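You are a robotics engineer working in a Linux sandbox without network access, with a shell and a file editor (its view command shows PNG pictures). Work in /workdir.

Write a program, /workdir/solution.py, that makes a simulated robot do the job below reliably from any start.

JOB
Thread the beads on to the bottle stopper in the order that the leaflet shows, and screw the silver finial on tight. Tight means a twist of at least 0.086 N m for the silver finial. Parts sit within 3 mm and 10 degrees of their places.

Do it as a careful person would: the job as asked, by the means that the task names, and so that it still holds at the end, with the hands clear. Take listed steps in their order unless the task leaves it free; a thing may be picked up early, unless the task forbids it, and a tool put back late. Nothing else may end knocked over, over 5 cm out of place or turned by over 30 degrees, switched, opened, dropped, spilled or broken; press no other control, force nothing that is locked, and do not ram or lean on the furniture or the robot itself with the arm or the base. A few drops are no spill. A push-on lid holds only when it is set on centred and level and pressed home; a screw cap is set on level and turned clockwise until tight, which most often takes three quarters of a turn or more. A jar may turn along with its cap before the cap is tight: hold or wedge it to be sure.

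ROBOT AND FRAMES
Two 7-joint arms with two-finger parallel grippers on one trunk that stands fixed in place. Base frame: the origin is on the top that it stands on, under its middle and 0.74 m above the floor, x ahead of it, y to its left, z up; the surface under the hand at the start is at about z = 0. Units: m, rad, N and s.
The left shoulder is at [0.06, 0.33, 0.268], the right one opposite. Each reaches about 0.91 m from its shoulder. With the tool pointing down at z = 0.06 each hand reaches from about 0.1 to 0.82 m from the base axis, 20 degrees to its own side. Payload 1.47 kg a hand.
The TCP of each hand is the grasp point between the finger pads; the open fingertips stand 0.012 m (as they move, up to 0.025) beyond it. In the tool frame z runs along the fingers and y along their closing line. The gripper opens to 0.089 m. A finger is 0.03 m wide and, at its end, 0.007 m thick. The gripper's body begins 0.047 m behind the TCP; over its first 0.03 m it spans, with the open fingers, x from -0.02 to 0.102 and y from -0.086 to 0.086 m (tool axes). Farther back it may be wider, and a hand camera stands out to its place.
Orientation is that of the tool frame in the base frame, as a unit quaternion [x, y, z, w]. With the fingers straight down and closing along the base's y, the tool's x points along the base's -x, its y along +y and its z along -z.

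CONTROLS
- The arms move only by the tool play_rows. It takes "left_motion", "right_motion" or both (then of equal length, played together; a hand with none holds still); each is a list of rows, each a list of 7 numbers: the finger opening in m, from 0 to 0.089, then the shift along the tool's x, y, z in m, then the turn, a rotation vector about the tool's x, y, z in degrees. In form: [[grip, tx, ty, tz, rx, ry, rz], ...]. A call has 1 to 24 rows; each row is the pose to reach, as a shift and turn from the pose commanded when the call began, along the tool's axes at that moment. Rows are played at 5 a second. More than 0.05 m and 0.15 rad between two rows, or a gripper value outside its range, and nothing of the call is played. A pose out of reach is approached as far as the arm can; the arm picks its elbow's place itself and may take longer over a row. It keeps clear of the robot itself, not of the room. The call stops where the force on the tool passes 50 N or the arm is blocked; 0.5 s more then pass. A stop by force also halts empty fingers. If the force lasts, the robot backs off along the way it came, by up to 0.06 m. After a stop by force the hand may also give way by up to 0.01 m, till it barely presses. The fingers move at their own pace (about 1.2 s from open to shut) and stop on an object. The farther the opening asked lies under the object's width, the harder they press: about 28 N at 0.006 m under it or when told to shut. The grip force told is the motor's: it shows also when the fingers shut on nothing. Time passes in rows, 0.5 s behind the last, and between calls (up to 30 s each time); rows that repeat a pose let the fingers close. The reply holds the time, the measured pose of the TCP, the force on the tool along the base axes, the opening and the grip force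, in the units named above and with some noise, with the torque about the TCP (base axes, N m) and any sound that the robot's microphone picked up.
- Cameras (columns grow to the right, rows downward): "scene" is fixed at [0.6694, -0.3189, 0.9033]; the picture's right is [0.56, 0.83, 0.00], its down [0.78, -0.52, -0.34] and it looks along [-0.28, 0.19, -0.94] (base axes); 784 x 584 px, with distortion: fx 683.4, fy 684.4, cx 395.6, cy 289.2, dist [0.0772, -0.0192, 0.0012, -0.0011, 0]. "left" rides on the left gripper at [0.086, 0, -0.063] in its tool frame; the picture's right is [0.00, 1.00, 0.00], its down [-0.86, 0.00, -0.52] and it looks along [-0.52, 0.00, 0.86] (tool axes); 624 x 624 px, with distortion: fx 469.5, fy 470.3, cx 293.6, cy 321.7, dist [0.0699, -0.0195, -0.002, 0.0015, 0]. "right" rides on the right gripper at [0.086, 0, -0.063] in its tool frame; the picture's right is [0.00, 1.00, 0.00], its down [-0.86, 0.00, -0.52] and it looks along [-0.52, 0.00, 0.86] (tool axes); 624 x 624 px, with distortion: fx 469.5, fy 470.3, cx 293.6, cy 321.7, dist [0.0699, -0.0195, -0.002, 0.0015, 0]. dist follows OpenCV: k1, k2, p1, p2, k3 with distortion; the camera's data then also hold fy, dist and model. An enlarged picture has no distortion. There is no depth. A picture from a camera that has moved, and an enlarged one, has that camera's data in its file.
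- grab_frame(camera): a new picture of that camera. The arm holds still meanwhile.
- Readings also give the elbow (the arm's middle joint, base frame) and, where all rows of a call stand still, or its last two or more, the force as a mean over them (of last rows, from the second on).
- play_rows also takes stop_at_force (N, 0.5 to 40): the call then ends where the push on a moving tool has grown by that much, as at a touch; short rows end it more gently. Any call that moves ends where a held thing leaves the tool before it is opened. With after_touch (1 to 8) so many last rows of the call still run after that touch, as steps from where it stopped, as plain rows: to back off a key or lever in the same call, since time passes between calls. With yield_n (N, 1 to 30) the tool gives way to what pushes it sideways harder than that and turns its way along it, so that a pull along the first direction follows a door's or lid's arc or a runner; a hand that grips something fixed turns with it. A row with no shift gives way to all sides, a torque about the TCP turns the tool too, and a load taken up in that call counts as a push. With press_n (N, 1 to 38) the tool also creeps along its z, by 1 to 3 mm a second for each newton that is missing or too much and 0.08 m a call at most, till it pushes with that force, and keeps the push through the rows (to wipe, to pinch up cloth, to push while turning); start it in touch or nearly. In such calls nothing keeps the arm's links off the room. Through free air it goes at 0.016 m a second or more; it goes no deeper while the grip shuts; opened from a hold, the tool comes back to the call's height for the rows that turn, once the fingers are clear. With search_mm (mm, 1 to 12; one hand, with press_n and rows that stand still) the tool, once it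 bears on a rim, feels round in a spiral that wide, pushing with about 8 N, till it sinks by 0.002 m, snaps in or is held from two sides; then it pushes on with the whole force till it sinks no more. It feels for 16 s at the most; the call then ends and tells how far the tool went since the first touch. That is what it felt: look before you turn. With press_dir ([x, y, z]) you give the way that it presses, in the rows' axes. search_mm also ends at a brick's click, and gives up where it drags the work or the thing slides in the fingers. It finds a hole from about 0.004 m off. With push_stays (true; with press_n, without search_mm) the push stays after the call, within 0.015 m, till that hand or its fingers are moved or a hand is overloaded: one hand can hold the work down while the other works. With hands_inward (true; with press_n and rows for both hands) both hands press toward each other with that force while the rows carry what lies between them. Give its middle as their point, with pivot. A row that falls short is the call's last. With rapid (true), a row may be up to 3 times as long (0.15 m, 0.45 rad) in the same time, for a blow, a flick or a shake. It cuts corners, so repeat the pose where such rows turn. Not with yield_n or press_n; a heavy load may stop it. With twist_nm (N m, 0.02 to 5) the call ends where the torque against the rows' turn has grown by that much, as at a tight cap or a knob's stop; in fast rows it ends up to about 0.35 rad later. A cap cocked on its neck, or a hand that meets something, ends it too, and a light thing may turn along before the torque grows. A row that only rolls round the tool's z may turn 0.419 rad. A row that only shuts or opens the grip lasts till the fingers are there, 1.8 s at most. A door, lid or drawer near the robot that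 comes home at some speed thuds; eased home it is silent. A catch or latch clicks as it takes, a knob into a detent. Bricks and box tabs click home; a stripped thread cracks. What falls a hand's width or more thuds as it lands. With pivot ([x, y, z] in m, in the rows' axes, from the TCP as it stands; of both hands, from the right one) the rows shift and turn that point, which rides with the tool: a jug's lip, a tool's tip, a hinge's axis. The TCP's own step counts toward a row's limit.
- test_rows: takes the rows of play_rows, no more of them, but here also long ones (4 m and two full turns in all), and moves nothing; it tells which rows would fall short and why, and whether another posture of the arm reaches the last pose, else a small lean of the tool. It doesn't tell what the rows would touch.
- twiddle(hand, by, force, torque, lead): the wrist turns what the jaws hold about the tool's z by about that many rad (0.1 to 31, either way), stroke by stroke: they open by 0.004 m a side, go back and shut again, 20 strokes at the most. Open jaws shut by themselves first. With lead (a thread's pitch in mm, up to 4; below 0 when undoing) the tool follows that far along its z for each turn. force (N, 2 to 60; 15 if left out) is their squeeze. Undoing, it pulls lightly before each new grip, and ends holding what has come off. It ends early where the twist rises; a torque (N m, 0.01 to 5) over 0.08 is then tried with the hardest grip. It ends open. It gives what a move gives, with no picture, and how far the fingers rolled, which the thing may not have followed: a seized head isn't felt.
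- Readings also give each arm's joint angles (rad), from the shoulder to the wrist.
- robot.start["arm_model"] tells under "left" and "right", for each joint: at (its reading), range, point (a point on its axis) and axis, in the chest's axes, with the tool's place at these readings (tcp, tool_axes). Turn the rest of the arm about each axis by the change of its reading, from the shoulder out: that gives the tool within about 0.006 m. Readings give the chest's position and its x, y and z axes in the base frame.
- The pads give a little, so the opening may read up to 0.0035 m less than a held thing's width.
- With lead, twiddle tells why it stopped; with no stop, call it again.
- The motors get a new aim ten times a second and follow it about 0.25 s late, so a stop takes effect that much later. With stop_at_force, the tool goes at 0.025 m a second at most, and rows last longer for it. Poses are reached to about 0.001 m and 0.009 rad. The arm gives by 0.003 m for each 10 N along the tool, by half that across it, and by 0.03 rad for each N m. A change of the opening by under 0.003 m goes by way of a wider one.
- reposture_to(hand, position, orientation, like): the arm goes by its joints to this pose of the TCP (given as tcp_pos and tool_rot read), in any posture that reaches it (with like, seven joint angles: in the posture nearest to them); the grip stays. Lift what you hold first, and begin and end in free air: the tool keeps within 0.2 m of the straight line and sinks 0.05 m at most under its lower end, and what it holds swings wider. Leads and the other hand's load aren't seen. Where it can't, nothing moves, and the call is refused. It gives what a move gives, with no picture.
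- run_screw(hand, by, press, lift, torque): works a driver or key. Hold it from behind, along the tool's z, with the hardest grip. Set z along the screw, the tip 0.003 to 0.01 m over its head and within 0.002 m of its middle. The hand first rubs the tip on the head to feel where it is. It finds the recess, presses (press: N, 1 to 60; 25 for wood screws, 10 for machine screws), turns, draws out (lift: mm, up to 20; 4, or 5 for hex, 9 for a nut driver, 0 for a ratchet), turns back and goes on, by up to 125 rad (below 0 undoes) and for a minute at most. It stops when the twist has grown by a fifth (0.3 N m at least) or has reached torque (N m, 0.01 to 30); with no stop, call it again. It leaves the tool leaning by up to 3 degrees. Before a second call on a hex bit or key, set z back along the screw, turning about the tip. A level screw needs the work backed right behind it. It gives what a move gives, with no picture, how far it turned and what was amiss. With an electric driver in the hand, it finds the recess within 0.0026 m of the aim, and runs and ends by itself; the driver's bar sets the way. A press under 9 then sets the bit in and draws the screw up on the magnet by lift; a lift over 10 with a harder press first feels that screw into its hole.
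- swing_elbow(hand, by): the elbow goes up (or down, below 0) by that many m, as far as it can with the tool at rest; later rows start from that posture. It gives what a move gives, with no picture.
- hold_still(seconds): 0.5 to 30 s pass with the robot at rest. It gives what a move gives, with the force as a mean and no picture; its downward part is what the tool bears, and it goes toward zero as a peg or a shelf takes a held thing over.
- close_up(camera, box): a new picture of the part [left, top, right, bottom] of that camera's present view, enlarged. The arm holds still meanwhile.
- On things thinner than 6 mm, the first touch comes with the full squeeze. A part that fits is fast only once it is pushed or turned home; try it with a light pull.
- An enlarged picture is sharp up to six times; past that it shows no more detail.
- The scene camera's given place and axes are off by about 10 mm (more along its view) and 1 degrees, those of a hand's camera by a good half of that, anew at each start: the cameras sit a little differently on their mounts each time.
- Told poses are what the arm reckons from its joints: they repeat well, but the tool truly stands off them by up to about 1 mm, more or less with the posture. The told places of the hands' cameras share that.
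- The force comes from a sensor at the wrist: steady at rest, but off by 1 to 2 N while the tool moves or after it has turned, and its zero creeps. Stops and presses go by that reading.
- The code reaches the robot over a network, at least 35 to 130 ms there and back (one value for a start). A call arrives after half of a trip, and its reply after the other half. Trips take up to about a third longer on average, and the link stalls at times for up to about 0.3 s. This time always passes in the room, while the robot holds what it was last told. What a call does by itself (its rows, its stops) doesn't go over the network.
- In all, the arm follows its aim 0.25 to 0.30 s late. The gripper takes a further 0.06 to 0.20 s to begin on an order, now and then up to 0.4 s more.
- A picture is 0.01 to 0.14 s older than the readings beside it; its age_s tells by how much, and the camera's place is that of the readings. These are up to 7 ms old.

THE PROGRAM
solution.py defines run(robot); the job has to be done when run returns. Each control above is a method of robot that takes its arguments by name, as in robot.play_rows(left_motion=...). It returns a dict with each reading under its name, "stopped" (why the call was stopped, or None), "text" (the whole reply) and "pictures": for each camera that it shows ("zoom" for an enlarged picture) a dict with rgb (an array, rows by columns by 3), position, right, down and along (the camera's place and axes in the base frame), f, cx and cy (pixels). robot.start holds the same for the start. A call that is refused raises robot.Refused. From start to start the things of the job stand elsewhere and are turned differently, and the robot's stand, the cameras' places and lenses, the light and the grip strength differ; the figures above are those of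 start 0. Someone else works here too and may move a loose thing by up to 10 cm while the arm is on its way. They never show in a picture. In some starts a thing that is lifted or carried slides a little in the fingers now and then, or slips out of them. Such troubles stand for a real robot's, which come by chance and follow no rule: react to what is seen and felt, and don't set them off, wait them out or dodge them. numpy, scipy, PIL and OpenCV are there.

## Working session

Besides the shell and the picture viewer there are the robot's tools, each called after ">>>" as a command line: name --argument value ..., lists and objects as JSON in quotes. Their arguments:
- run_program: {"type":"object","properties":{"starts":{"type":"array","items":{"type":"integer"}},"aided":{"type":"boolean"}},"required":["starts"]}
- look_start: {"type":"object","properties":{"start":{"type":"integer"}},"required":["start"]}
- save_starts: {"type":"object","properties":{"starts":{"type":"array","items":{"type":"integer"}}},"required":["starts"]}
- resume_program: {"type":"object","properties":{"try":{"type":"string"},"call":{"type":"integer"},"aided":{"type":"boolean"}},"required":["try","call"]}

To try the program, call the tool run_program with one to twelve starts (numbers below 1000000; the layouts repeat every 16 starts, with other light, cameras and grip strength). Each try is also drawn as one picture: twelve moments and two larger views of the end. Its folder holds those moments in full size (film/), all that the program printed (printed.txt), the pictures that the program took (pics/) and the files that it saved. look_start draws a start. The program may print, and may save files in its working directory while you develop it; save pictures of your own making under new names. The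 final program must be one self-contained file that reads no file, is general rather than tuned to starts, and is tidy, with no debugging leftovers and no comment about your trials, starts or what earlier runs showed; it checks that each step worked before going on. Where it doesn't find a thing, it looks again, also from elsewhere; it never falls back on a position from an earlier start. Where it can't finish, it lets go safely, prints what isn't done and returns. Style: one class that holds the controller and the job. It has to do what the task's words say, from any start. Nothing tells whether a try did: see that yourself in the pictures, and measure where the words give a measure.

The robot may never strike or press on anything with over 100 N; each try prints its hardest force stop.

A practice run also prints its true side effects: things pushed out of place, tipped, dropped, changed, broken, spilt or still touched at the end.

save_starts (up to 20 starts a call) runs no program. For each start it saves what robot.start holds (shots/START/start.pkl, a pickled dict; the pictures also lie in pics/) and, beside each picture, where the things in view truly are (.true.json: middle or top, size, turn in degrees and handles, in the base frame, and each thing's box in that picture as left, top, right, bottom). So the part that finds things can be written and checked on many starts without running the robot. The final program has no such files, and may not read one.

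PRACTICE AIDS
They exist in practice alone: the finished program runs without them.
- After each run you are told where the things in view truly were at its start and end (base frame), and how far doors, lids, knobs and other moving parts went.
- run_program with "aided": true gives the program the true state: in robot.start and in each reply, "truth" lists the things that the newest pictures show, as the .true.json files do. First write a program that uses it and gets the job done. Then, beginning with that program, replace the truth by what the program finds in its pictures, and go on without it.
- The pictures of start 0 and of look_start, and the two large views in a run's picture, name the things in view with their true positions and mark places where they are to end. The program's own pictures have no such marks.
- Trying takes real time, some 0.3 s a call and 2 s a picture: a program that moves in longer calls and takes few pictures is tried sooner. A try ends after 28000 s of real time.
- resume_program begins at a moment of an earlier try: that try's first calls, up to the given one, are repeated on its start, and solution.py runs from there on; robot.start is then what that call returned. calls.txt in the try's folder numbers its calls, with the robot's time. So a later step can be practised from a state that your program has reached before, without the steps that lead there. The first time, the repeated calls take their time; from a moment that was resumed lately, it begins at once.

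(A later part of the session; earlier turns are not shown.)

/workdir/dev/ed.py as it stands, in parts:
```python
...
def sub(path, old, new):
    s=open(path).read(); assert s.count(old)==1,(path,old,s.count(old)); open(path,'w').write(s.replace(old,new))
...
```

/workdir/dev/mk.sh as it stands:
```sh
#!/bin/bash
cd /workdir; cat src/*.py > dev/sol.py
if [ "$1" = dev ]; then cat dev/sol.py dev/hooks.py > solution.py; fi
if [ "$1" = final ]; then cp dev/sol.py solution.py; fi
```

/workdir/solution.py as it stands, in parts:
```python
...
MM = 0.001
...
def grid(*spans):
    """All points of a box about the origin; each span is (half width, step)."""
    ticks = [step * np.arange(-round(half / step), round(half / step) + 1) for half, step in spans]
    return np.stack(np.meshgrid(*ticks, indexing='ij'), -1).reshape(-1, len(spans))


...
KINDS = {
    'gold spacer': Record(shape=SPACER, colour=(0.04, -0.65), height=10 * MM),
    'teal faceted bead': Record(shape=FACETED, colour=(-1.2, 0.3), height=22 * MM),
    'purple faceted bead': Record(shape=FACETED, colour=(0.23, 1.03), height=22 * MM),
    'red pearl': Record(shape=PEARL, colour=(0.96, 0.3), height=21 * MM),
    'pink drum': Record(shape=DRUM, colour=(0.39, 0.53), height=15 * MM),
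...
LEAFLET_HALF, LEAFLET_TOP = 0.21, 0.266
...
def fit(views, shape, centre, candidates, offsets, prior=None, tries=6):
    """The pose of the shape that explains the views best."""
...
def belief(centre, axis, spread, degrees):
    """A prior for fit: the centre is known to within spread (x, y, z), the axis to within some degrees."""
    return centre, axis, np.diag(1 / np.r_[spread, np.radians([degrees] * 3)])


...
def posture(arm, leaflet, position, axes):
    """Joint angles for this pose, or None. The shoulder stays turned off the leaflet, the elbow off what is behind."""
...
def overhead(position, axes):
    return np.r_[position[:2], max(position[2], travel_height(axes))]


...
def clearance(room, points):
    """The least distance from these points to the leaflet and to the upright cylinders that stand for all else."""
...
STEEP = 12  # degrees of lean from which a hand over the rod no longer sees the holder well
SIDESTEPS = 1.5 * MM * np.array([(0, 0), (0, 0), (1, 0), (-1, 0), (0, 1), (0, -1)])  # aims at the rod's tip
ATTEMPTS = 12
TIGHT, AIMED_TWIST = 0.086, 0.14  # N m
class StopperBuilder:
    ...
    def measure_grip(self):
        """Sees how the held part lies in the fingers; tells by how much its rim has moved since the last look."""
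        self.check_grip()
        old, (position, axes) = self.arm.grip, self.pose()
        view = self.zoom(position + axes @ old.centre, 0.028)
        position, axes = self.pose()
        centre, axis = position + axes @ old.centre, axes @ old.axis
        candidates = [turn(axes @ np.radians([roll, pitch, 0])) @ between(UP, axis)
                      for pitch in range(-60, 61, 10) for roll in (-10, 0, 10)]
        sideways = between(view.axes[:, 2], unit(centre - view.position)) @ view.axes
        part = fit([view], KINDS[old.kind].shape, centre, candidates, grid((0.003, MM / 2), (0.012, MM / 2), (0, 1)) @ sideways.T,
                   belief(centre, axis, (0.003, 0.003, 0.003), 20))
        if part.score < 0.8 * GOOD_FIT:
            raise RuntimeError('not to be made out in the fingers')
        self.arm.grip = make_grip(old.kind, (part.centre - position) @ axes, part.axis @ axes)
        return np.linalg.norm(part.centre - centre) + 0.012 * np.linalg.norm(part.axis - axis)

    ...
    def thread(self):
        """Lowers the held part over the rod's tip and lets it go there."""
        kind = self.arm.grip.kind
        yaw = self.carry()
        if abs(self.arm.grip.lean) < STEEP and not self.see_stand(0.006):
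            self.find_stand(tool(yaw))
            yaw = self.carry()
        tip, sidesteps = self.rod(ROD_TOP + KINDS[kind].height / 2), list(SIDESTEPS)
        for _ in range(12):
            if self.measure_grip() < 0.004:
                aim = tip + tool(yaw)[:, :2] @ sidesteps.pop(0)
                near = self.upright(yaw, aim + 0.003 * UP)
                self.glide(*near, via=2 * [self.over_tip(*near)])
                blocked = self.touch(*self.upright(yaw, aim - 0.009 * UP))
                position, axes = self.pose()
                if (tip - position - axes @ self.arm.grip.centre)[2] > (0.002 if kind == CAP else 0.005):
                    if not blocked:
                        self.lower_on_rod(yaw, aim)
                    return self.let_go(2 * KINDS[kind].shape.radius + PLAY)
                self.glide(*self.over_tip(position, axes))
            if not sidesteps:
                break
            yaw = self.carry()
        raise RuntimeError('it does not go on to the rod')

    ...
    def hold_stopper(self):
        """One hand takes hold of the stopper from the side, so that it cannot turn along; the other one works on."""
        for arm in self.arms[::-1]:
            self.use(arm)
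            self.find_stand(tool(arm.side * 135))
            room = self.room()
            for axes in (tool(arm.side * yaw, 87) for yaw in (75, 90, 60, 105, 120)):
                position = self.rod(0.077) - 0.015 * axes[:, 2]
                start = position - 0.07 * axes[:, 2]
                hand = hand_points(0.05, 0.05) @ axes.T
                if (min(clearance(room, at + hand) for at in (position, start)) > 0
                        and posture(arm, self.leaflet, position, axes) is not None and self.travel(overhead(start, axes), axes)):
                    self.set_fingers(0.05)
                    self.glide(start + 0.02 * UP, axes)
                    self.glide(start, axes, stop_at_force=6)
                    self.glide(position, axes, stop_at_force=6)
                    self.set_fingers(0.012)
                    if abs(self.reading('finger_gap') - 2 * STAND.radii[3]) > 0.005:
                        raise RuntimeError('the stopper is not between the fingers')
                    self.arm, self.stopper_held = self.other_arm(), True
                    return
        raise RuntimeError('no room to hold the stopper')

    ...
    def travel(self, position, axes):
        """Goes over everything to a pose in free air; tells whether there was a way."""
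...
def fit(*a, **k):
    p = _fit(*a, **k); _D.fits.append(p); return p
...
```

```bash
cd /workdir && cat src/c_vision.py src/d_survey.py
```

```text
# ---------------------------------------------------------------- cameras and edge fitting

CHANCE = 0.3  # a model edge counts for a pose where the picture bears it out better than this


def camera_axes(picture):
    return Rotation.from_matrix(np.array([picture['right'], picture['down'], picture['along']]).T).as_matrix()


def make_view(picture, mount_error):
    """A picture as an ideal pinhole view, its camera's told place corrected by mount_error."""
    rgb = np.ascontiguousarray(picture['rgb'])
    f, centre = picture['f'], np.array([picture['cx'], picture['cy']])
    if 'dist' in picture:
        real = np.array([[f, 0, centre[0]], [0, picture['fy'], centre[1]], [0, 0, 1]])
        ideal = np.array([[f, 0, centre[0]], [0, f, centre[1]], [0, 0, 1]])
        maps = cv2.initUndistortRectifyMap(real, np.array(picture['dist']), None, ideal, rgb.shape[1::-1], cv2.CV_32FC1)
        view = Record(image=cv2.remap(rgb, *maps, cv2.INTER_LINEAR, borderMode=cv2.BORDER_REPLICATE), f=f, centre=centre)
    else:
        image = cv2.resize(rgb.astype(np.float32), None, fx=0.5, fy=0.5, interpolation=cv2.INTER_AREA)
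        view = Record(image=image, f=f / 2, centre=(centre - 0.5) / 2, tensors=[])
        for sigma in (0.7, 2.2):
            soft = cv2.GaussianBlur(np.log(image + 12), (0, 0), sigma)
            gx, gy = cv2.Sobel(soft, -1, 1, 0, scale=1 / 8), cv2.Sobel(soft, -1, 0, 1, scale=1 / 8)
            view.tensors.append(np.dstack([(gx * gx).sum(2), (gx * gy).sum(2), (gy * gy).sum(2)]))
        view.grain = 0.003 + np.sqrt(np.median(view.tensors[0][..., 0] + view.tensors[0][..., 2]))
    view.told = np.array(picture['position']), camera_axes(picture)
    return remount(view, mount_error)


def remount(view, mount_error):
    position, axes = view.told
    view.position, view.axes = position + axes @ mount_error[:3], axes @ turn(mount_error[3:])
    return view


def project(view, points):
    local = (points - view.position) @ view.axes
    return view.centre + view.f * local[..., :2] / np.maximum(local[..., 2:], 1e-3)


def on_level(view, pixels, z):
    """Where the rays through these pixels meet the level z."""
    flat = (pixels - view.centre) / view.f
    rays = np.concatenate([flat, np.ones_like(flat[..., :1])], -1) @ view.axes.T
    return view.position + rays * (z - view.position[2]) / np.minimum(rays[..., 2:], -1e-3)


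def sample(image, pixels):
    """Image values at an (n, m, 2) array of pixels; zero outside the picture."""
    return cv2.remap(image, pixels.astype(np.float32), None, cv2.INTER_LINEAR)


def sharpness(tensors, normal):
    """Strength of sharp edges across this normal; soft shadows and crossing edges count for nothing."""
    x, y = normal[..., 0], normal[..., 1]
    fine, coarse = (np.maximum(t[..., 0] * x * x + 2 * t[..., 1] * x * y + t[..., 2] * y * y, 0) for t in tensors)
    lengthwise = np.maximum(tensors[0][..., 0] + tensors[0][..., 2] - fine, 0)
    return np.maximum(np.sqrt(fine) - np.sqrt(coarse) - 0.7 * np.sqrt(lengthwise), 0)


def outline(view, shape, centre, axes):
    """The shape's visible edges: points in space, their pixels, normals in the picture and lengths."""
    sight = (view.position - centre) @ axes - shape.point
    one, other = (np.einsum('ij,ij->i', sight, face) > 0 for face in (shape.one, shape.other))
    seen = np.flatnonzero((one != other) | (one & other & shape.crease))
    point, sight = shape.point[seen], sight[seen]
    reach = (shape.heights - point[:, 2:]) / (sight[:, 2:] + 1e-12)
    crossing = np.hypot(point[:, :1] + reach * sight[:, :1], point[:, 1:2] + reach * sight[:, 1:2])
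    seen = seen[~((reach > 1e-4) & (crossing < 0.95 * shape.radii)).any(1)]
    points = centre + shape.point[seen] @ axes.T
    pixels = project(view, points)
    step = project(view, points + shape.step[seen] @ axes.T) - pixels
    return points, pixels, unit(step[:, ::-1] * [1, -1]), np.linalg.norm(step, axis=1)


def scan(views, shape, centre, candidates, offsets):
    """Coarse search: for each candidate attitude its score and the best place among the offsets."""
    shrink, bins = 3, 12
    totals = np.zeros((len(candidates), len(offsets)), np.float32)
    for view in views:
        shifts = np.rint((project(view, centre + offsets) - project(view, centre)) / shrink).astype(int)
        low, size = shifts.min(0), np.ptp(shifts, axis=0) + 1
        maps = []
        for phase in np.arange(bins) * np.pi / bins:
            edge = sharpness(view.tensors, np.array([np.cos(phase), np.sin(phase)], np.float32))
            edge = cv2.dilate(edge / (edge + view.grain), np.ones((shrink, shrink)))[::shrink, ::shrink]
            maps.append(cv2.GaussianBlur(edge, (0, 0), 0.7))
        pad = size.max()
        maps = np.pad(np.array(maps), ((0, 0), (pad, pad), (pad, pad))) - np.float32(CHANCE)
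        windows = np.lib.stride_tricks.sliding_window_view(maps, size[::-1], axis=(1, 2))
        for total, axes in zip(totals, candidates):
            _, pixels, normals, lengths = outline(view, shape, centre, axes)
            x, y = np.clip(np.rint(pixels / shrink).astype(int) + low + pad, 0, np.array(windows.shape[2:0:-1]) - 1).T
            phase = np.rint(np.arctan2(normals[:, 1], normals[:, 0]) * bins / np.pi).astype(int) % bins
            score = np.tensordot(lengths.astype(np.float32), windows[phase, y, x], 1)
            total += score[shifts[:, 1] - low[1], shifts[:, 0] - low[0]]
    return totals.max(1), centre + offsets[totals.argmax(1)]


def nearest_edges(view, pixels, normals, width):
    """For each model edge the offset in pixels to the likeliest picture edge, and a weight from 0 to 1."""
    ticks = np.arange(-np.ceil(2 * width) - 1, np.ceil(2 * width) + 2)
    line = pixels[:, None] + ticks[:, None] * normals[:, None]
    edge = sharpness([sample(t, line) for t in view.tensors], normals[:, None])
    before, here, after = edge[:, :-2], edge[:, 1:-1], edge[:, 2:]
    offset = ticks[1:-1] + np.clip((after - before) / np.maximum(4 * here - 2 * before - 2 * after, 1e-9), -0.5, 0.5)
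    weight = (here >= before) * (here >= after) * here / (here + view.grain) * np.exp(-0.5 * (offset / width) ** 2)
    best = np.arange(len(pixels)), weight.argmax(1)
    return offset[best], weight[best]


def refine(views, shape, centre, axes, prior=None, widths=(4, 4, 3, 3, 2, 2, 1.5, 1.5, 1, 1, 1)):
    """Fits the shape's edges to the views; prior is (centre, axis, 6 x 6 inverse spread)."""
    slack = np.zeros((len(views), 2))
    for width in widths:
        size = 6 + slack.size
        normal_matrix, pull = np.diag([1e3] * 3 + [1.0] * 3 + [0.0] * slack.size), np.zeros(size)
        score = gain = 0.0
        for i, view in enumerate(views):
            points, pixels, normals, lengths = outline(view, shape, centre, axes)
            scale = view.f / ((centre - view.position) @ view.axes[:, 2])
            offset, weight = nearest_edges(view, pixels + slack[i] * scale, normals, width)
            score += weight @ lengths / lengths.sum() / len(views)
            gain += (weight - CHANCE) @ lengths
            depthwise = -np.einsum('ij,ij->i', normals, pixels - view.centre) / view.f
            across = np.column_stack([normals, depthwise]) @ view.axes.T
            own = slice(6 + 2 * i, 8 + 2 * i)
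            jacobian = np.zeros((len(points), size))
            jacobian[:, :3], jacobian[:, 3:6], jacobian[:, own] = across, np.cross(points - centre, across), normals
            weighted = jacobian.T * weight * lengths / lengths.sum() / (0.05 * MM) ** 2
            normal_matrix += weighted @ jacobian
            pull += weighted @ (offset / scale)
            stiffness = (0.3 * MM if len(views) > 1 else 0.001 * MM) ** -2
            normal_matrix[own, own] += stiffness * np.eye(2)
            pull[own] -= stiffness * slack[i]
        if prior is not None:
            information = prior[2].T @ prior[2]
            normal_matrix[:6, :6] += information
            pull[:6] += information @ np.r_[prior[0] - centre, np.cross(axes[:, 2], prior[1])]
        step = np.linalg.solve(normal_matrix, pull)
        if shape.sides > 12:
            step[3:6] -= axes[:, 2] * (step[3:6] @ axes[:, 2])
        centre, axes, slack = centre + step[:3], turn(step[3:6]) @ axes, slack + step[6:].reshape(-1, 2)
    return Record(centre=centre, axes=axes, axis=axes[:, 2], score=score, gain=gain)


def fit(views, shape, centre, candidates, offsets, prior=None, tries=6):
    """The pose of the shape that explains the views best."""
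    if shape.sides <= 12:
        candidates = [axes @ about('z', spin) for axes in candidates for spin in (0, 10, 20)]
    scores, centres = scan(views, shape, centre, candidates, offsets)
    chosen = []
    for i in np.argsort(-scores):
        if len(chosen) < tries and all(angle(candidates[i][:, 2], candidates[j][:, 2]) > 15 for j in chosen):
            chosen.append(i)
    return max((refine(views, shape, centres[i], candidates[i], prior) for i in chosen), key=lambda pose: pose.gain)


def belief(centre, axis, spread, degrees):
    """A prior for fit: the centre is known to within spread (x, y, z), the axis to within some degrees."""
    return centre, axis, np.diag(1 / np.r_[spread, np.radians([degrees] * 3)])


def fit_stand(view, guess, reach, depth_error=0.0):
    """The stopper's holder in one view, whose distance may be off by depth_error."""
    sight, offsets = unit(guess - view.position), grid((reach, MM), (reach, MM), (0, 1))
    starts = guess + grid((depth_error, 7 * MM)) * sight
    return max((fit([view], STAND, start, [np.eye(3)], offsets, belief(start, UP, (0.1, 0.1, 0.01), 0.02))
                for start in starts), key=lambda pose: pose.score)


def solve_mount(sightings, holder):
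    """The camera's mount error and the holder's place that explain all (view, pixel) sightings of the holder."""
    def misfit(x):
        rows = [x[:3] / [0.006, 0.006, 0.012], x[3:6] / 0.009, [(x[8] - HOLDER_TOP) / 0.0005]]
        for view, pixel in sightings:
            remount(view, x[:6])
            rows.append((project(view, x[6:]) - pixel) * np.linalg.norm(x[6:] - view.position) / view.f / 0.0004)
        return np.concatenate(rows)

    x = least_squares(misfit, np.r_[np.zeros(6), holder], x_scale=MM, loss='cauchy', f_scale=3).x
    return x[:6], x[6:]


# ---------------------------------------------------------------- finding things in wide views

def to_base(frame, points):
    """Points given in a frame (x, y, yaw) that stands on the table; frames may be stacked."""
    x, y, yaw = np.moveaxis(frame, -1, 0)[..., None]
    c, s = np.cos(yaw), np.sin(yaw)
    return np.stack([x + c * points[:, 0] - s * points[:, 1], y + s * points[:, 0] + c * points[:, 1],
                     points[:, 2] + 0 * x], -1)


def from_base(frame, points):
    return (points - [frame[0], frame[1], 0]) @ turn(UP * frame[2])


def colours(view, points):
    """The colours seen at these points; NaN outside the picture and, in a wide view, by the fingers."""
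    if not hasattr(view, 'chroma'):
        log = np.log(cv2.GaussianBlur(view.image.astype(np.float32), (0, 0), 1) + 6)
        view.chroma = log[..., [0, 2]] - log[..., 1:2]
        rows, columns = np.indices(log.shape[:2])
        if not hasattr(view, 'tensors'):
            view.chroma[(rows > view.centre[1] + 0.14 * view.f) & (abs(columns - view.centre[0]) > 0.29 * view.f)] = np.nan
        view.chroma[[0, -1]] = view.chroma[:, [0, -1]] = np.nan
    pixels = np.clip(np.rint(project(view, points)), 0, np.array(view.chroma.shape[1::-1]) - 1).astype(int)
    return view.chroma[pixels[..., 1], pixels[..., 0]]


def colour_class(colour):
    """The nearest entry of the palette; white and silver count as one."""
    nearest = np.linalg.norm(np.nan_to_num(colour)[..., None, :] - PALETTE, axis=-1).argmin(-1)
    return np.where(nearest == list(KINDS).index(CAP), PALE, nearest)


def board_rim(margin):
    x, y = BOARD_HALF
    long, short = np.linspace(-0.9, 0.9, 12) * y, np.linspace(-0.8, 0.8, 8) * x
    return np.array([(side * (x + margin), along, BOARD_TOP) for side in (1, -1) for along in long]
                    + [(along, side * (y + margin), BOARD_TOP) for side in (1, -1) for along in short])


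def leaflet_rim(margin):
    return np.array([(along * LEAFLET_HALF, 0.003 - margin) for along in np.linspace(-0.9, 0.9, 20)]
                    + [(side * (LEAFLET_HALF + margin), up) for side in (1, -1) for up in np.linspace(0.02, 0.14, 8)]
                    ) @ LEAFLET_FACE


def locate(views, rim, sign, frame, reach):
    """The frame whose rim is bluer inside than outside (sign 1) or browner (-1), and its mean contrast."""
    for step in (0.014, 0.005, 0.0015):
        options = frame + grid(*zip(reach, (step, step, 4 * step)))
        contrast = np.zeros(len(options))
        for view in views:
            inside, outside = (colours(view, to_base(options, rim(m))) @ [-1, 1] for m in (-step - MM, step + MM))
            contrast += np.nan_to_num(np.clip(sign * (inside - outside), -0.2, 0.2)).mean(1) / len(views)
        frame, reach = options[contrast.argmax()], np.array([2, 2, 8]) * step
    return frame, contrast.max()


def board_colour(views, board):
    spots = to_base(board, grid((0.09, 0.01), (0.2, 0.01), (0, 1)) + UP * BOARD_TOP)
    return np.nanmedian(np.vstack([colours(view, spots) for view in views]), axis=0)


def read_steps(views, leaflet):
    """The beads that the leaflet's steps call for, by the colour of each step's icon; None if unclear."""
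    order = []
    for icon in STEP_ICONS:
        spots = to_base(leaflet, (icon + grid((0.006, 0.001), (0.004, 0.001))) @ LEAFLET_FACE)
        seen = np.vstack([colours(view, spots) - view.cast for view in views])
        seen = seen[np.isfinite(seen[:, 0])]
        votes = np.bincount(np.linalg.norm(seen[:, None] - PALETTE[:PALE + 1], axis=-1).argmin(1), minlength=1)
        if votes.max() < 0.7 * max(len(seen), len(spots)):
            return None
        order.append(list(KINDS)[votes.argmax()])
    return order


def spot_parts(views, hidden):
    """Bead-sized patches of a part's colour on the table, clearest first."""
    step, level = 0.002, 0.018
    xs, ys = np.arange(0.16, 0.66, step), np.arange(-0.52, 0.52, step)
    plane = np.stack([*np.meshgrid(xs, ys, indexing='ij'), np.full((len(xs), len(ys)), level)], -1)
    radius = np.linalg.norm(grid((0.022, step), (0.022, step)), axis=1).reshape(23, 23)
    disc, ring = (np.float32(mask / mask.sum()) for mask in (radius < 0.0095, abs(radius - 0.019) < 0.003))
    evidence, weight, seen = np.zeros((PALE + 1, len(xs), len(ys))), np.zeros((len(xs), len(ys))), []
    for view in views:
        colour = colours(view, plane) - view.cast
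        colour[hidden(view.position, plane)] = np.nan
        seen.append(colour)
        label, clear = colour_class(colour), cv2.filter2D(np.float32(np.isfinite(colour[..., 0])), -1, disc) ** 2
        weight += clear
        for k in range(PALE + 1):
            alike = (label == k) | (label == FLOOR) & (k == PALE)
            evidence[k] += clear * (cv2.filter2D(np.float32(label == k), -1, disc) - cv2.filter2D(np.float32(alike), -1, ring))
    evidence = np.array([cv2.GaussianBlur(e, (0, 0), 1.5) for e in evidence / np.maximum(weight, 1)])
    best, found = evidence.max(0), []
    while best.max() > 0.22:
        i, j = np.unravel_index(best.argmax(), best.shape)
        patch = np.vstack([colour[max(i - 3, 0):i + 4, max(j - 3, 0):j + 4].reshape(-1, 2) for colour in seen])
        found.append(Record(centre=plane[i, j], label=evidence[:, i, j].argmax(), strength=best[i, j],
                            colour=np.nanmedian(patch, axis=0)))
        best[np.linalg.norm(plane - plane[i, j], axis=-1) < 0.019] = 0
    return found


def hidden_by(eye, points, leaflet, rod, stack_top):
    """Which points the leaflet or the stand hides from the eye."""
    near, far = from_base(leaflet, points), from_base(leaflet, eye)
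    depth, eye_depth = near @ np.cross(*LEAFLET_FACE), far @ np.cross(*LEAFLET_FACE)
    crossing = near + (far - near) * (np.minimum(depth, 0) / (depth - eye_depth + 1e-9))[..., None]
    hidden = (depth < 0.007) & (abs(crossing[..., 1]) < LEAFLET_HALF + 0.01) | (near[..., 0] < -0.05) & (abs(near[..., 1]) < 0.4)
    sight = (eye - points)[..., :2] / (eye - points)[..., 2:]
    closest = np.sum((rod[:2] - points[..., :2]) * sight, -1) / (np.sum(sight * sight, -1) + 1e-9)
    for radius, top in ((0.034, HOLDER_TOP), (0.016, stack_top), (0.004, ROD_TOP)):
        rise = np.clip(closest, 0, top - points[..., 2])[..., None]
        hidden |= np.linalg.norm(points[..., :2] + rise * sight - rod[:2], axis=-1) < radius
    return hidden
```

```bash
cd /workdir && cat src/e_arm.py; cat dev/hooks.py; cat dev/ed.py
```

```text
# ---------------------------------------------------------------- arms and grasps

FINGERTIP = 0.0245  # beyond the TCP, with the fingers about a bead apart
BITE = 0.009  # how far the fingertips reach past a part's middle, where the ground lets them
PLAY = 0.009  # how much wider than a part the fingers open


def make_arm(start, name):
    model, camera = start['arm_model'][name], start['pictures'][name]
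    axes = Rotation.from_quat(start[name + '_tool_rot']).as_matrix()
    chest = np.array(start['chest position'])
    return Record(name=name, side=1 if name == 'left' else -1, home=np.array(model['at']),
                  limits=np.array(model['range']), points=chest + model['point'], lines=unit(np.array(model['axis'])),
                  tcp=chest + model['tcp'], tool=Rotation.from_matrix(np.array(model['tool_axes']).T).as_matrix(),
                  eye=(np.array(camera['position']) - start[name + '_tcp_pos']) @ axes,
                  eye_axes=axes.T @ camera_axes(camera),
                  f=camera['f'], centre=np.array([camera['cx'], camera['cy']]), size=len(camera['rgb']),
                  position=np.array(start[name + '_tcp_pos']), axes=axes,
                  mount_error=np.zeros(6), cast=None, opening=0.089, parked=False, grip=None)


def forward(arm, joints):
    """The tool's pose, and a point on each joint's axis with its direction."""
    axes, shift, points, lines = np.eye(3), np.zeros(3), [], []
    for point, line, step in zip(arm.points, arm.lines, turn(arm.lines * (joints - arm.home)[:, None])):
        points.append(axes @ point + shift)
        lines.append(axes @ line)
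        axes, shift = axes @ step, shift + axes @ (point - step @ point)
    return axes @ arm.tcp + shift, axes @ arm.tool, np.array(points), np.array(lines)


def posture(arm, leaflet, position, axes):
    """Joint angles for this pose, or None. The shoulder stays turned off the leaflet, the elbow off what is behind."""
    wrist = position - 0.2 * axes[:, 2] - arm.points[0]
    heading = -arm.side * np.arctan2(wrist[1], wrist[0])
    for shoulder in max(heading, 0.6) + np.array([0.0, -0.3, 0.4, 0.8, 1.2]):
        joints = np.array([shoulder, 0.1, heading - shoulder, 1.8, 0.0, 1.5, 0.0])
        _, now, _, lines = forward(arm, joints)
        joints[6] = turn_of(between(axes[:, 2], now[:, 2]) @ axes @ now.T) @ lines[6]
        for _ in range(25):
            here, now, points, lines = forward(arm, joints)
            error = np.r_[position - here, 0.3 * turn_of(axes @ now.T)]
            if np.linalg.norm(error) < 0.5 * MM:
                joints[6] = (joints[6] + np.pi) % (2 * np.pi) - np.pi
                within = np.all(joints > arm.limits[:, 0] + 0.12) and np.all(joints < arm.limits[:, 1] - 0.12)
                forearm = np.linspace(points[3], points[5], 8)
                if within and joints[3] > 0.7 and forearm[0, 0] > -0.07 and off_leaflet(leaflet, forearm) > 0.06:
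                    return joints
                break
            jacobian = np.vstack([np.cross(lines, here - points).T, 0.3 * lines.T])[:, 1:]
            step = np.linalg.solve(jacobian.T @ jacobian + 1e-4 * np.eye(6), jacobian.T @ error)
            joints[1:] += step * min(1, 0.4 / abs(step).max())
    return None


def travel_height(axes):
    """From this height on, a hand with these axes passes over the stopper."""
    return 0.255 + 0.065 * np.hypot(*axes[:2, 2])


def overhead(position, axes):
    return np.r_[position[:2], max(position[2], travel_height(axes))]


def hand_points(width, opening):
    """Points that fill the hand, in the tool's frame, with all that the fingers sweep while they close on width."""
    shut, wide, tip = width / 2 / MM, opening / 2 / MM, FINGERTIP / MM
    blocks = [  # x, y and z ranges and the spacing, in mm; each block is mirrored in y
        (-15, 15, shut, wide + 7, -12, tip, 4), (-8, 8, wide, wide + 12, -15, tip - 9, 5),  # finger
        (-15, 15, 0, wide + 18, -47, -12, 8), (-7, 7, wide, wide + 33, -38, -22, 8),  # links
        (-7, 7, wide + 30, wide + 50, -80, -38, 10),
        (-25, 25, 0, 52, -85, -47, 12), (-35, 35, 0, 50, -145, -85, 12), (-57, -32, 0, 16, -122, -86, 9),  # body
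        (72, 110, 0, 14, -104, -64, 13), (30, 80, 0, 6, -120, -85, 9),  # camera and bracket
        (-40, 40, 0, 50, -270, -145, 27)]  # wrist
    points = np.vstack([np.stack(np.meshgrid(*(np.linspace(low, high, 2 + int((high - low) / block[6]))
                                               for low, high in np.reshape(block[:6], (3, 2)))), -1).reshape(-1, 3)
                        for block in blocks]) * MM
    return np.vstack([points, points * [1, -1, 1]])


def headroom(room, points):
    """The least height of these points over the table or the board."""
    over_board = (abs(from_base(room.board, points)[:, :2]) < BOARD_HALF + 0.003).all(1)
    return (points[:, 2] - BOARD_TOP * over_board).min()


def off_leaflet(leaflet, points):
    local = from_base(leaflet, points)
    return np.max([local @ np.cross(*LEAFLET_FACE), abs(local[:, 1]) - LEAFLET_HALF, local[:, 2] - LEAFLET_TOP], 0).min()


def clearance(room, points):
    """The least distance from these points to the leaflet and to the upright cylinders that stand for all else."""
    least = off_leaflet(room.leaflet, points)
    for x, y, radius, top in room.columns:
        low = points[points[:, 2] < top + 0.07]
        least = np.maximum(np.hypot(low[:, 0] - x, low[:, 1] - y) - radius, low[:, 2] - top).min(initial=least)
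    return least


def make_grip(kind, centre, axis):
    """How a part lies in the tool's frame; lean is the tool's pitch that stands it upright."""
    if kind != CAP and axis @ about('y', -20) @ UP > 0:
        axis = -axis
    lean = (np.degrees(np.arctan2(axis[0], -axis[2])) + 140) % 360 - 140
    return Record(kind=kind, centre=centre, axis=axis, lean=lean, threadable=-65 < lean < 100 and abs(axis[1]) < 0.3)


def plan_grasps(room, kind, part):
    """Ways to pinch the part without touching anything else, each with a cost; some only serve to move it."""
    body, grasps = KINDS[kind].shape.point @ part.axes.T, []
    for yaw in np.degrees(np.arctan2(part.axis[1], part.axis[0])) + np.arange(0, 360, 15):
        skew, width = abs(tool(yaw)[:, 1] @ part.axis), 2 * abs(body @ tool(yaw)[:, 1]).max()
        points = hand_points(width, width + PLAY)
        for pitch in (0, 6, -6, 12, -12, 20, -20, 30, -30, 38, -38, 47, 58):
            axes = tool(yaw, pitch)
            turned = points @ axes.T
            for offset in MM * np.array([0, 4, -4, 8, -8, 11, -11]):
                position = part.centre - axes @ [offset, 0, FINGERTIP - BITE]
                position[2] += max(0, 1.7 * MM - headroom(room, position + turned))
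                grip = make_grip(kind, (part.centre - position) @ axes, part.axis @ axes)
                aside, bite = abs(grip.centre[0]) / MM, (FINGERTIP - grip.centre[2]) / MM
                if bite < 0.8 or aside > 11.5:
                    continue
                free = min(clearance(room, position + turned) / MM, 8)
                lean_cost = min((grip.lean / (40 if grip.lean > 0 else 30)) ** 2, 12)
                cost = (-free + 3 * max(2.5 - free, 0) + 0.15 * aside + 2 * max(aside - 9, 0) + (pitch / 40) ** 2
                        + 0.2 * max(5 - bite, 0) ** 2 - 0.1 * bite + 0.2 * (1 - axes[0, 0])
                        + (lean_cost + 40 * skew if grip.threadable else 18 + 8 * skew * (1 - skew)))
                if free > -2:
                    grasps.append(Record(position=position, axes=axes, grip=grip, width=width, free=free * MM, cost=cost))
    return grasps


# ---- dev hooks
import time as _time, traceback as _tb
np.set_printoptions(precision=1, suppress=True, linewidth=200)
_D = Record(B=None, fits=[], truth=[], t0=_time.time(), f=None)
def _log(*a):
    if _D.f is None: _D.f = open('dbg.txt', 'w')
    print('%5.0f/%4.0f' % (_D.B.state['clock'], _time.time() - _D.t0), _D.B.arm.name[0], *a, file=_D.f, flush=True)
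_fit = fit
def fit(*a, **k):
    p = _fit(*a, **k); _D.fits.append(p); return p
def _err(c):
    if not _D.truth: return ''
    t = min(_D.truth, key=lambda t: np.linalg.norm(t['centre'] - c))
    return 'err %s %s tilt %s' % (t['name'][:4], (c - t['centre']) * 1e3, t.get('tilt'))
def _sc(): return ' '.join('%.2f' % p.score for p in _D.fits[-3:])
def _wrap(name, say):
    old = getattr(StopperBuilder, name)
    def new(self, *a, **k):
        _D.B = self
        if name not in ('call', 'touch'): _D.fits.clear()
        try: out = old(self, *a, **k)
        except RuntimeError as e:
            _log(name, 'FAIL', e, _sc(), 'call', getattr(_D, 'n', 0)); raise
        s = say(self, out, *a, **k)
        if s: _log(name, s)
        return out
    new.__name__ = name; setattr(StopperBuilder, name, new)
def _call(B, out, control, **k):
    _D.n = getattr(_D, 'n', 0) + 1
    if out.get('truth') and out.get('pictures'): _D.truth = out['truth']
    s = ''
    if out.get('stopped'): s += '%s #%d STOP %s' % (control, _D.n, out['stopped'])
    s += ''.join(' |' + l for l in out['text'].split('\n') if 'heard' in l or 'sound' in l)
    if 'left_tcp_pos' in out and B.reading('joint angles')[0] < 0.1: s += ' j1 %.2f' % B.reading('joint angles')[0]
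    return s
_wrap('call', _call)
_wrap('calibrate', lambda B, o: 'mount %s %s rod %s' % (B.arm.mount_error[:3] * 1e3, np.degrees(B.arm.mount_error[3:]), B.rod() * 1e3))
_wrap('survey', lambda B, o, a: 'board %s leaf %s ' % (B.board * [1e3, 1e3, 57.3], B.leaflet * [1e3, 1e3, 57.3]) + ' '.join('%s(%.0f,%.0f)%.2f' % (list(KINDS)[s.label][:2], *s.centre[:2] * 1e3, s.strength) for s in B.spots))
_wrap('see_stand', lambda B, o, a: '%s %s' % (B.rod()[:2] * 1e3, _sc()))
_wrap('inspect', lambda B, o, k, s: '%s #%d spot %s sc %s ' % (k, _D.n, s.centre[:2] * 1e3, _sc()) + ('c %s tilt %.0f az %.0f %s' % (o.centre * 1e3, angle(o.axis, UP), np.degrees(np.arctan2(o.axis[1], o.axis[0])), _err(o.centre)) if o else 'NONE'))
_wrap('choose_grasp', lambda B, o, G, P: '%s yaw %.0f tilt %.0f lean %.0f grip %s free %.1f cost %.1f (best %.1f of %d)' % (o[0].name, np.degrees(np.arctan2(-o[1].axes[0, 1], o[1].axes[1, 1])), angle(o[1].axes[:, 2], -UP), o[1].grip.lean, o[1].grip.centre * 1e3, o[1].free * 1e3, o[1].cost, min(g.cost for g in G), len(G)))
_wrap('pick', lambda B, o, k, p: 'last look %s shift %s gap %.1f force %.0f' % (_sc(), (_D.fits[-1].centre - p.centre) * 1e3 if _D.fits else 'blind', B.reading('finger_gap') * 1e3, B.reading('gripper_force')))
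_wrap('measure_grip', lambda B, o: '#%d %s c %s lean %.1f roll %.1f moved %.1f %s' % (_D.n, _sc(), B.arm.grip.centre * 1e3, B.arm.grip.lean, np.degrees(B.arm.grip.axis[1]), o * 1e3, _err(_D.fits[-1].centre)))
def _touch(B, o, p, a, **k):
    pos, ax = B.pose()
    return 'short %s F %s' % ((pos - p) * 1e3, B.reading('wrist_force')) + (' part z %.1f' % ((pos + ax @ B.arm.grip.centre)[2] * 1e3) if B.arm.grip else '')
_wrap('touch', _touch)
_wrap('see_on_stack', lambda B, o, k: '%s #%d %s ' % (k, _D.n, _sc()) + ('%s %s' % ((o.centre - B.rod()) * 1e3, _err(o.centre)) if o else 'NONE %s' % ((_D.fits[-1].centre - B.rod()) * 1e3)))
_wrap('hold_stopper', lambda B, o: '#%d' % _D.n)
_wrap('stroke', lambda B, o, *a: '#%d %s -> %.3f z %.1f' % (_D.n, a[0], o, B.pose()[0][2] * 1e3))
_wrap('carry', lambda B, o: '#%d yaw %.0f gap %.1f' % (_D.n, o, B.reading('finger_gap') * 1e3))
_wrap('put_down', lambda B, o: 'at %s' % (B.pose()[0] * 1e3))
_wrap('lift_toward', lambda B, o, g, r: 'from %s by %s to %s' % (B.pose()[0] * 1e3, [round((v[0][2] - B.pose()[0][2]) * 1e3) for v in o], g[0] * 1e3))
E,F,D,C,B='src/e_arm.py','src/f_job.py','src/d_survey.py','src/c_vision.py','src/b_shapes.py'
def sub(path, old, new):
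    s=open(path).read(); assert s.count(old)==1,(path,old,s.count(old)); open(path,'w').write(s.replace(old,new))
def rep(path, start, end, new):
    s=open(path).read(); a=s.index(start); b=s.index(end,a+1); open(path,'w').write(s[:a]+new+s[b:])
```

```bash
cd /workdir && sed -n 280,305p src/f_job.py; awk 'length>125 {print FILENAME": "FNR": "length}' src/*.py; ls runs | tail -20; du -sh runs; df -h /workdir | tail -1
```

```text
    def look_again(self, kind, part):
        """The small level shift at which the part shows from here."""
        seen = fit([self.zoom(part.centre, 0.028)], KINDS[kind].shape, part.centre, [part.axes],
                   grid((0.004, MM), (0.004, MM), (0, 1)), belief(part.centre, part.axis, (0.003, 0.003, 0.0003), 2))
        if seen.score < 0.8 * GOOD_FIT or np.linalg.norm(seen.centre - part.centre) > 0.005:
            raise RuntimeError(f'the {kind} is no longer where it was')
        return (seen.centre - part.centre) * [1, 1, 0]

    def choose_grasp(self, grasps, part):
        """The best of the grasps that an arm reaches, and that arm."""
        def cost(grasp):
            failures = sum(np.linalg.norm(grasp.position - failed.position) < 0.015
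                           and angle(grasp.axes[:, 0], failed.axes[:, 0]) < 20 for failed in self.failed_grasps)
            return grasp.cost + 3 * self.blind(grasp, part) + 15 * failures

        for grasp in sorted(grasps, key=cost)[:150]:
            for arm in (self.arm, self.other_arm()):
                ends = (grasp.position, overhead(grasp.position, grasp.axes))
                low, high = (posture(arm, self.leaflet, position, grasp.axes) for position in ends)
                if low is not None and high is not None and abs(low - high).max() < 1.2:
                    return arm, grasp
        raise RuntimeError('no room to take hold of it')

    def holding(self):
        return self.arm.grip and self.reading('finger_gap') > self.arm.opening + 0.0025

src/d_survey.py: 96: 127
src/d_survey.py: 113: 129
src/f_job.py: 320: 130
src/f_job.py: 446: 129
025_start12
025_start13
025_start14
025_start15
025_start3
025_start6
025_start8
025_start9
026_start48
026_start49
026_start50
026_start52
026_start54
026_start55
026_start56
026_start59
026_start60
026_start61
026_start62
026_start63
2.6G	runs
/dev/vda        252G  4.1G   78G   6% /
```

```bash
cd /workdir && python3 - <<'EOF'
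import sys; sys.path.insert(0,'dev')
from ed import *
sub(F, """SIDESTEPS = 1.5 * MM * np.array([(0, 0), (0, 0), (1, 0), (-1, 0), (0, 1), (0, -1)])  # aims at the rod's tip
""", """# Where to aim about the rod's tip, one after the other, until the part slips over it.
SIDESTEPS = MM * np.array([(0, 0), (0, 0), (1.5, 0), (-1.5, 0), (0, 1.5), (0, -1.5),
                           (1.3, 1.3), (-1.3, -1.3), (-1.3, 1.3), (1.3, -1.3)])
""")
sub(F, "        for _ in range(12):\n            if self.measure_grip()", "        for _ in range(len(SIDESTEPS) + 6):\n            if self.measure_grip()")
sub(F, """        part = fit([view], KINDS[old.kind].shape, centre, candidates, grid((0.003, MM / 2), (0.012, MM / 2), (0, 1)) @ sideways.T,
                   belief(centre, axis, (0.003, 0.003, 0.003), 20))
""", """        offsets = grid((0.003, MM / 2), (0.012, MM / 2), (0, 1)) @ sideways.T
        part = fit([view], KINDS[old.kind].shape, centre, candidates, offsets, belief(centre, axis, [0.003] * 3, 20))
""")
sub(F, """                if (min(clearance(room, at + hand) for at in (position, start)) > 0
                        and posture(arm, self.leaflet, position, axes) is not None and self.travel(overhead(start, axes), axes)):
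""", """                if (min(clearance(room, at + hand) for at in (position, start)) > 0
                        and posture(arm, self.leaflet, position, axes) is not None
                        and self.travel(overhead(start, axes), axes)):
""")
sub(D, """            evidence[k] += clear * (cv2.filter2D(np.float32(label == k), -1, disc) - cv2.filter2D(np.float32(alike), -1, ring))
""", """            inside, around = cv2.filter2D(np.float32(label == k), -1, disc), cv2.filter2D(np.float32(alike), -1, ring)
            evidence[k] += clear * (inside - around)
""")
sub(D, """    hidden = (depth < 0.007) & (abs(crossing[..., 1]) < LEAFLET_HALF + 0.01) | (near[..., 0] < -0.05) & (abs(near[..., 1]) < 0.4)
""", """    hidden = (depth < 0.007) & (abs(crossing[..., 1]) < LEAFLET_HALF + 0.01)
    hidden |= (near[..., 0] < -0.05) & (abs(near[..., 1]) < 0.4)
""")
EOF
bash dev/mk.sh final; awk 'length>122 {print FILENAME": "FNR": "length}' solution.py; python3 -m pyflakes solution.py 2>&1 | head; python3 - <<'EOF'
import ast,re
src=open('/workdir/solution.py').read()
t=ast.parse(src)
names=[n.name for n in ast.walk(t) if isinstance(n,(ast.FunctionDef,ast.ClassDef))]
for n in t.body:
    if isinstance(n,ast.Assign):
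        for x in ast.walk(n.targets[0]):
            if isinstance(x,ast.Name): names.append(x.id)
print([n for n in names if len(re.findall(r'\b'+n+r'\b',src))<2])
EOF
grep -n -i "truth\|open(\|start [0-9]\|trial\|debug" solution.py; wc -l solution.py
```

```text
solution.py: 340: 123
python3.13: No module named pyflakes
['run', '__init__']
1204 solution.py
```

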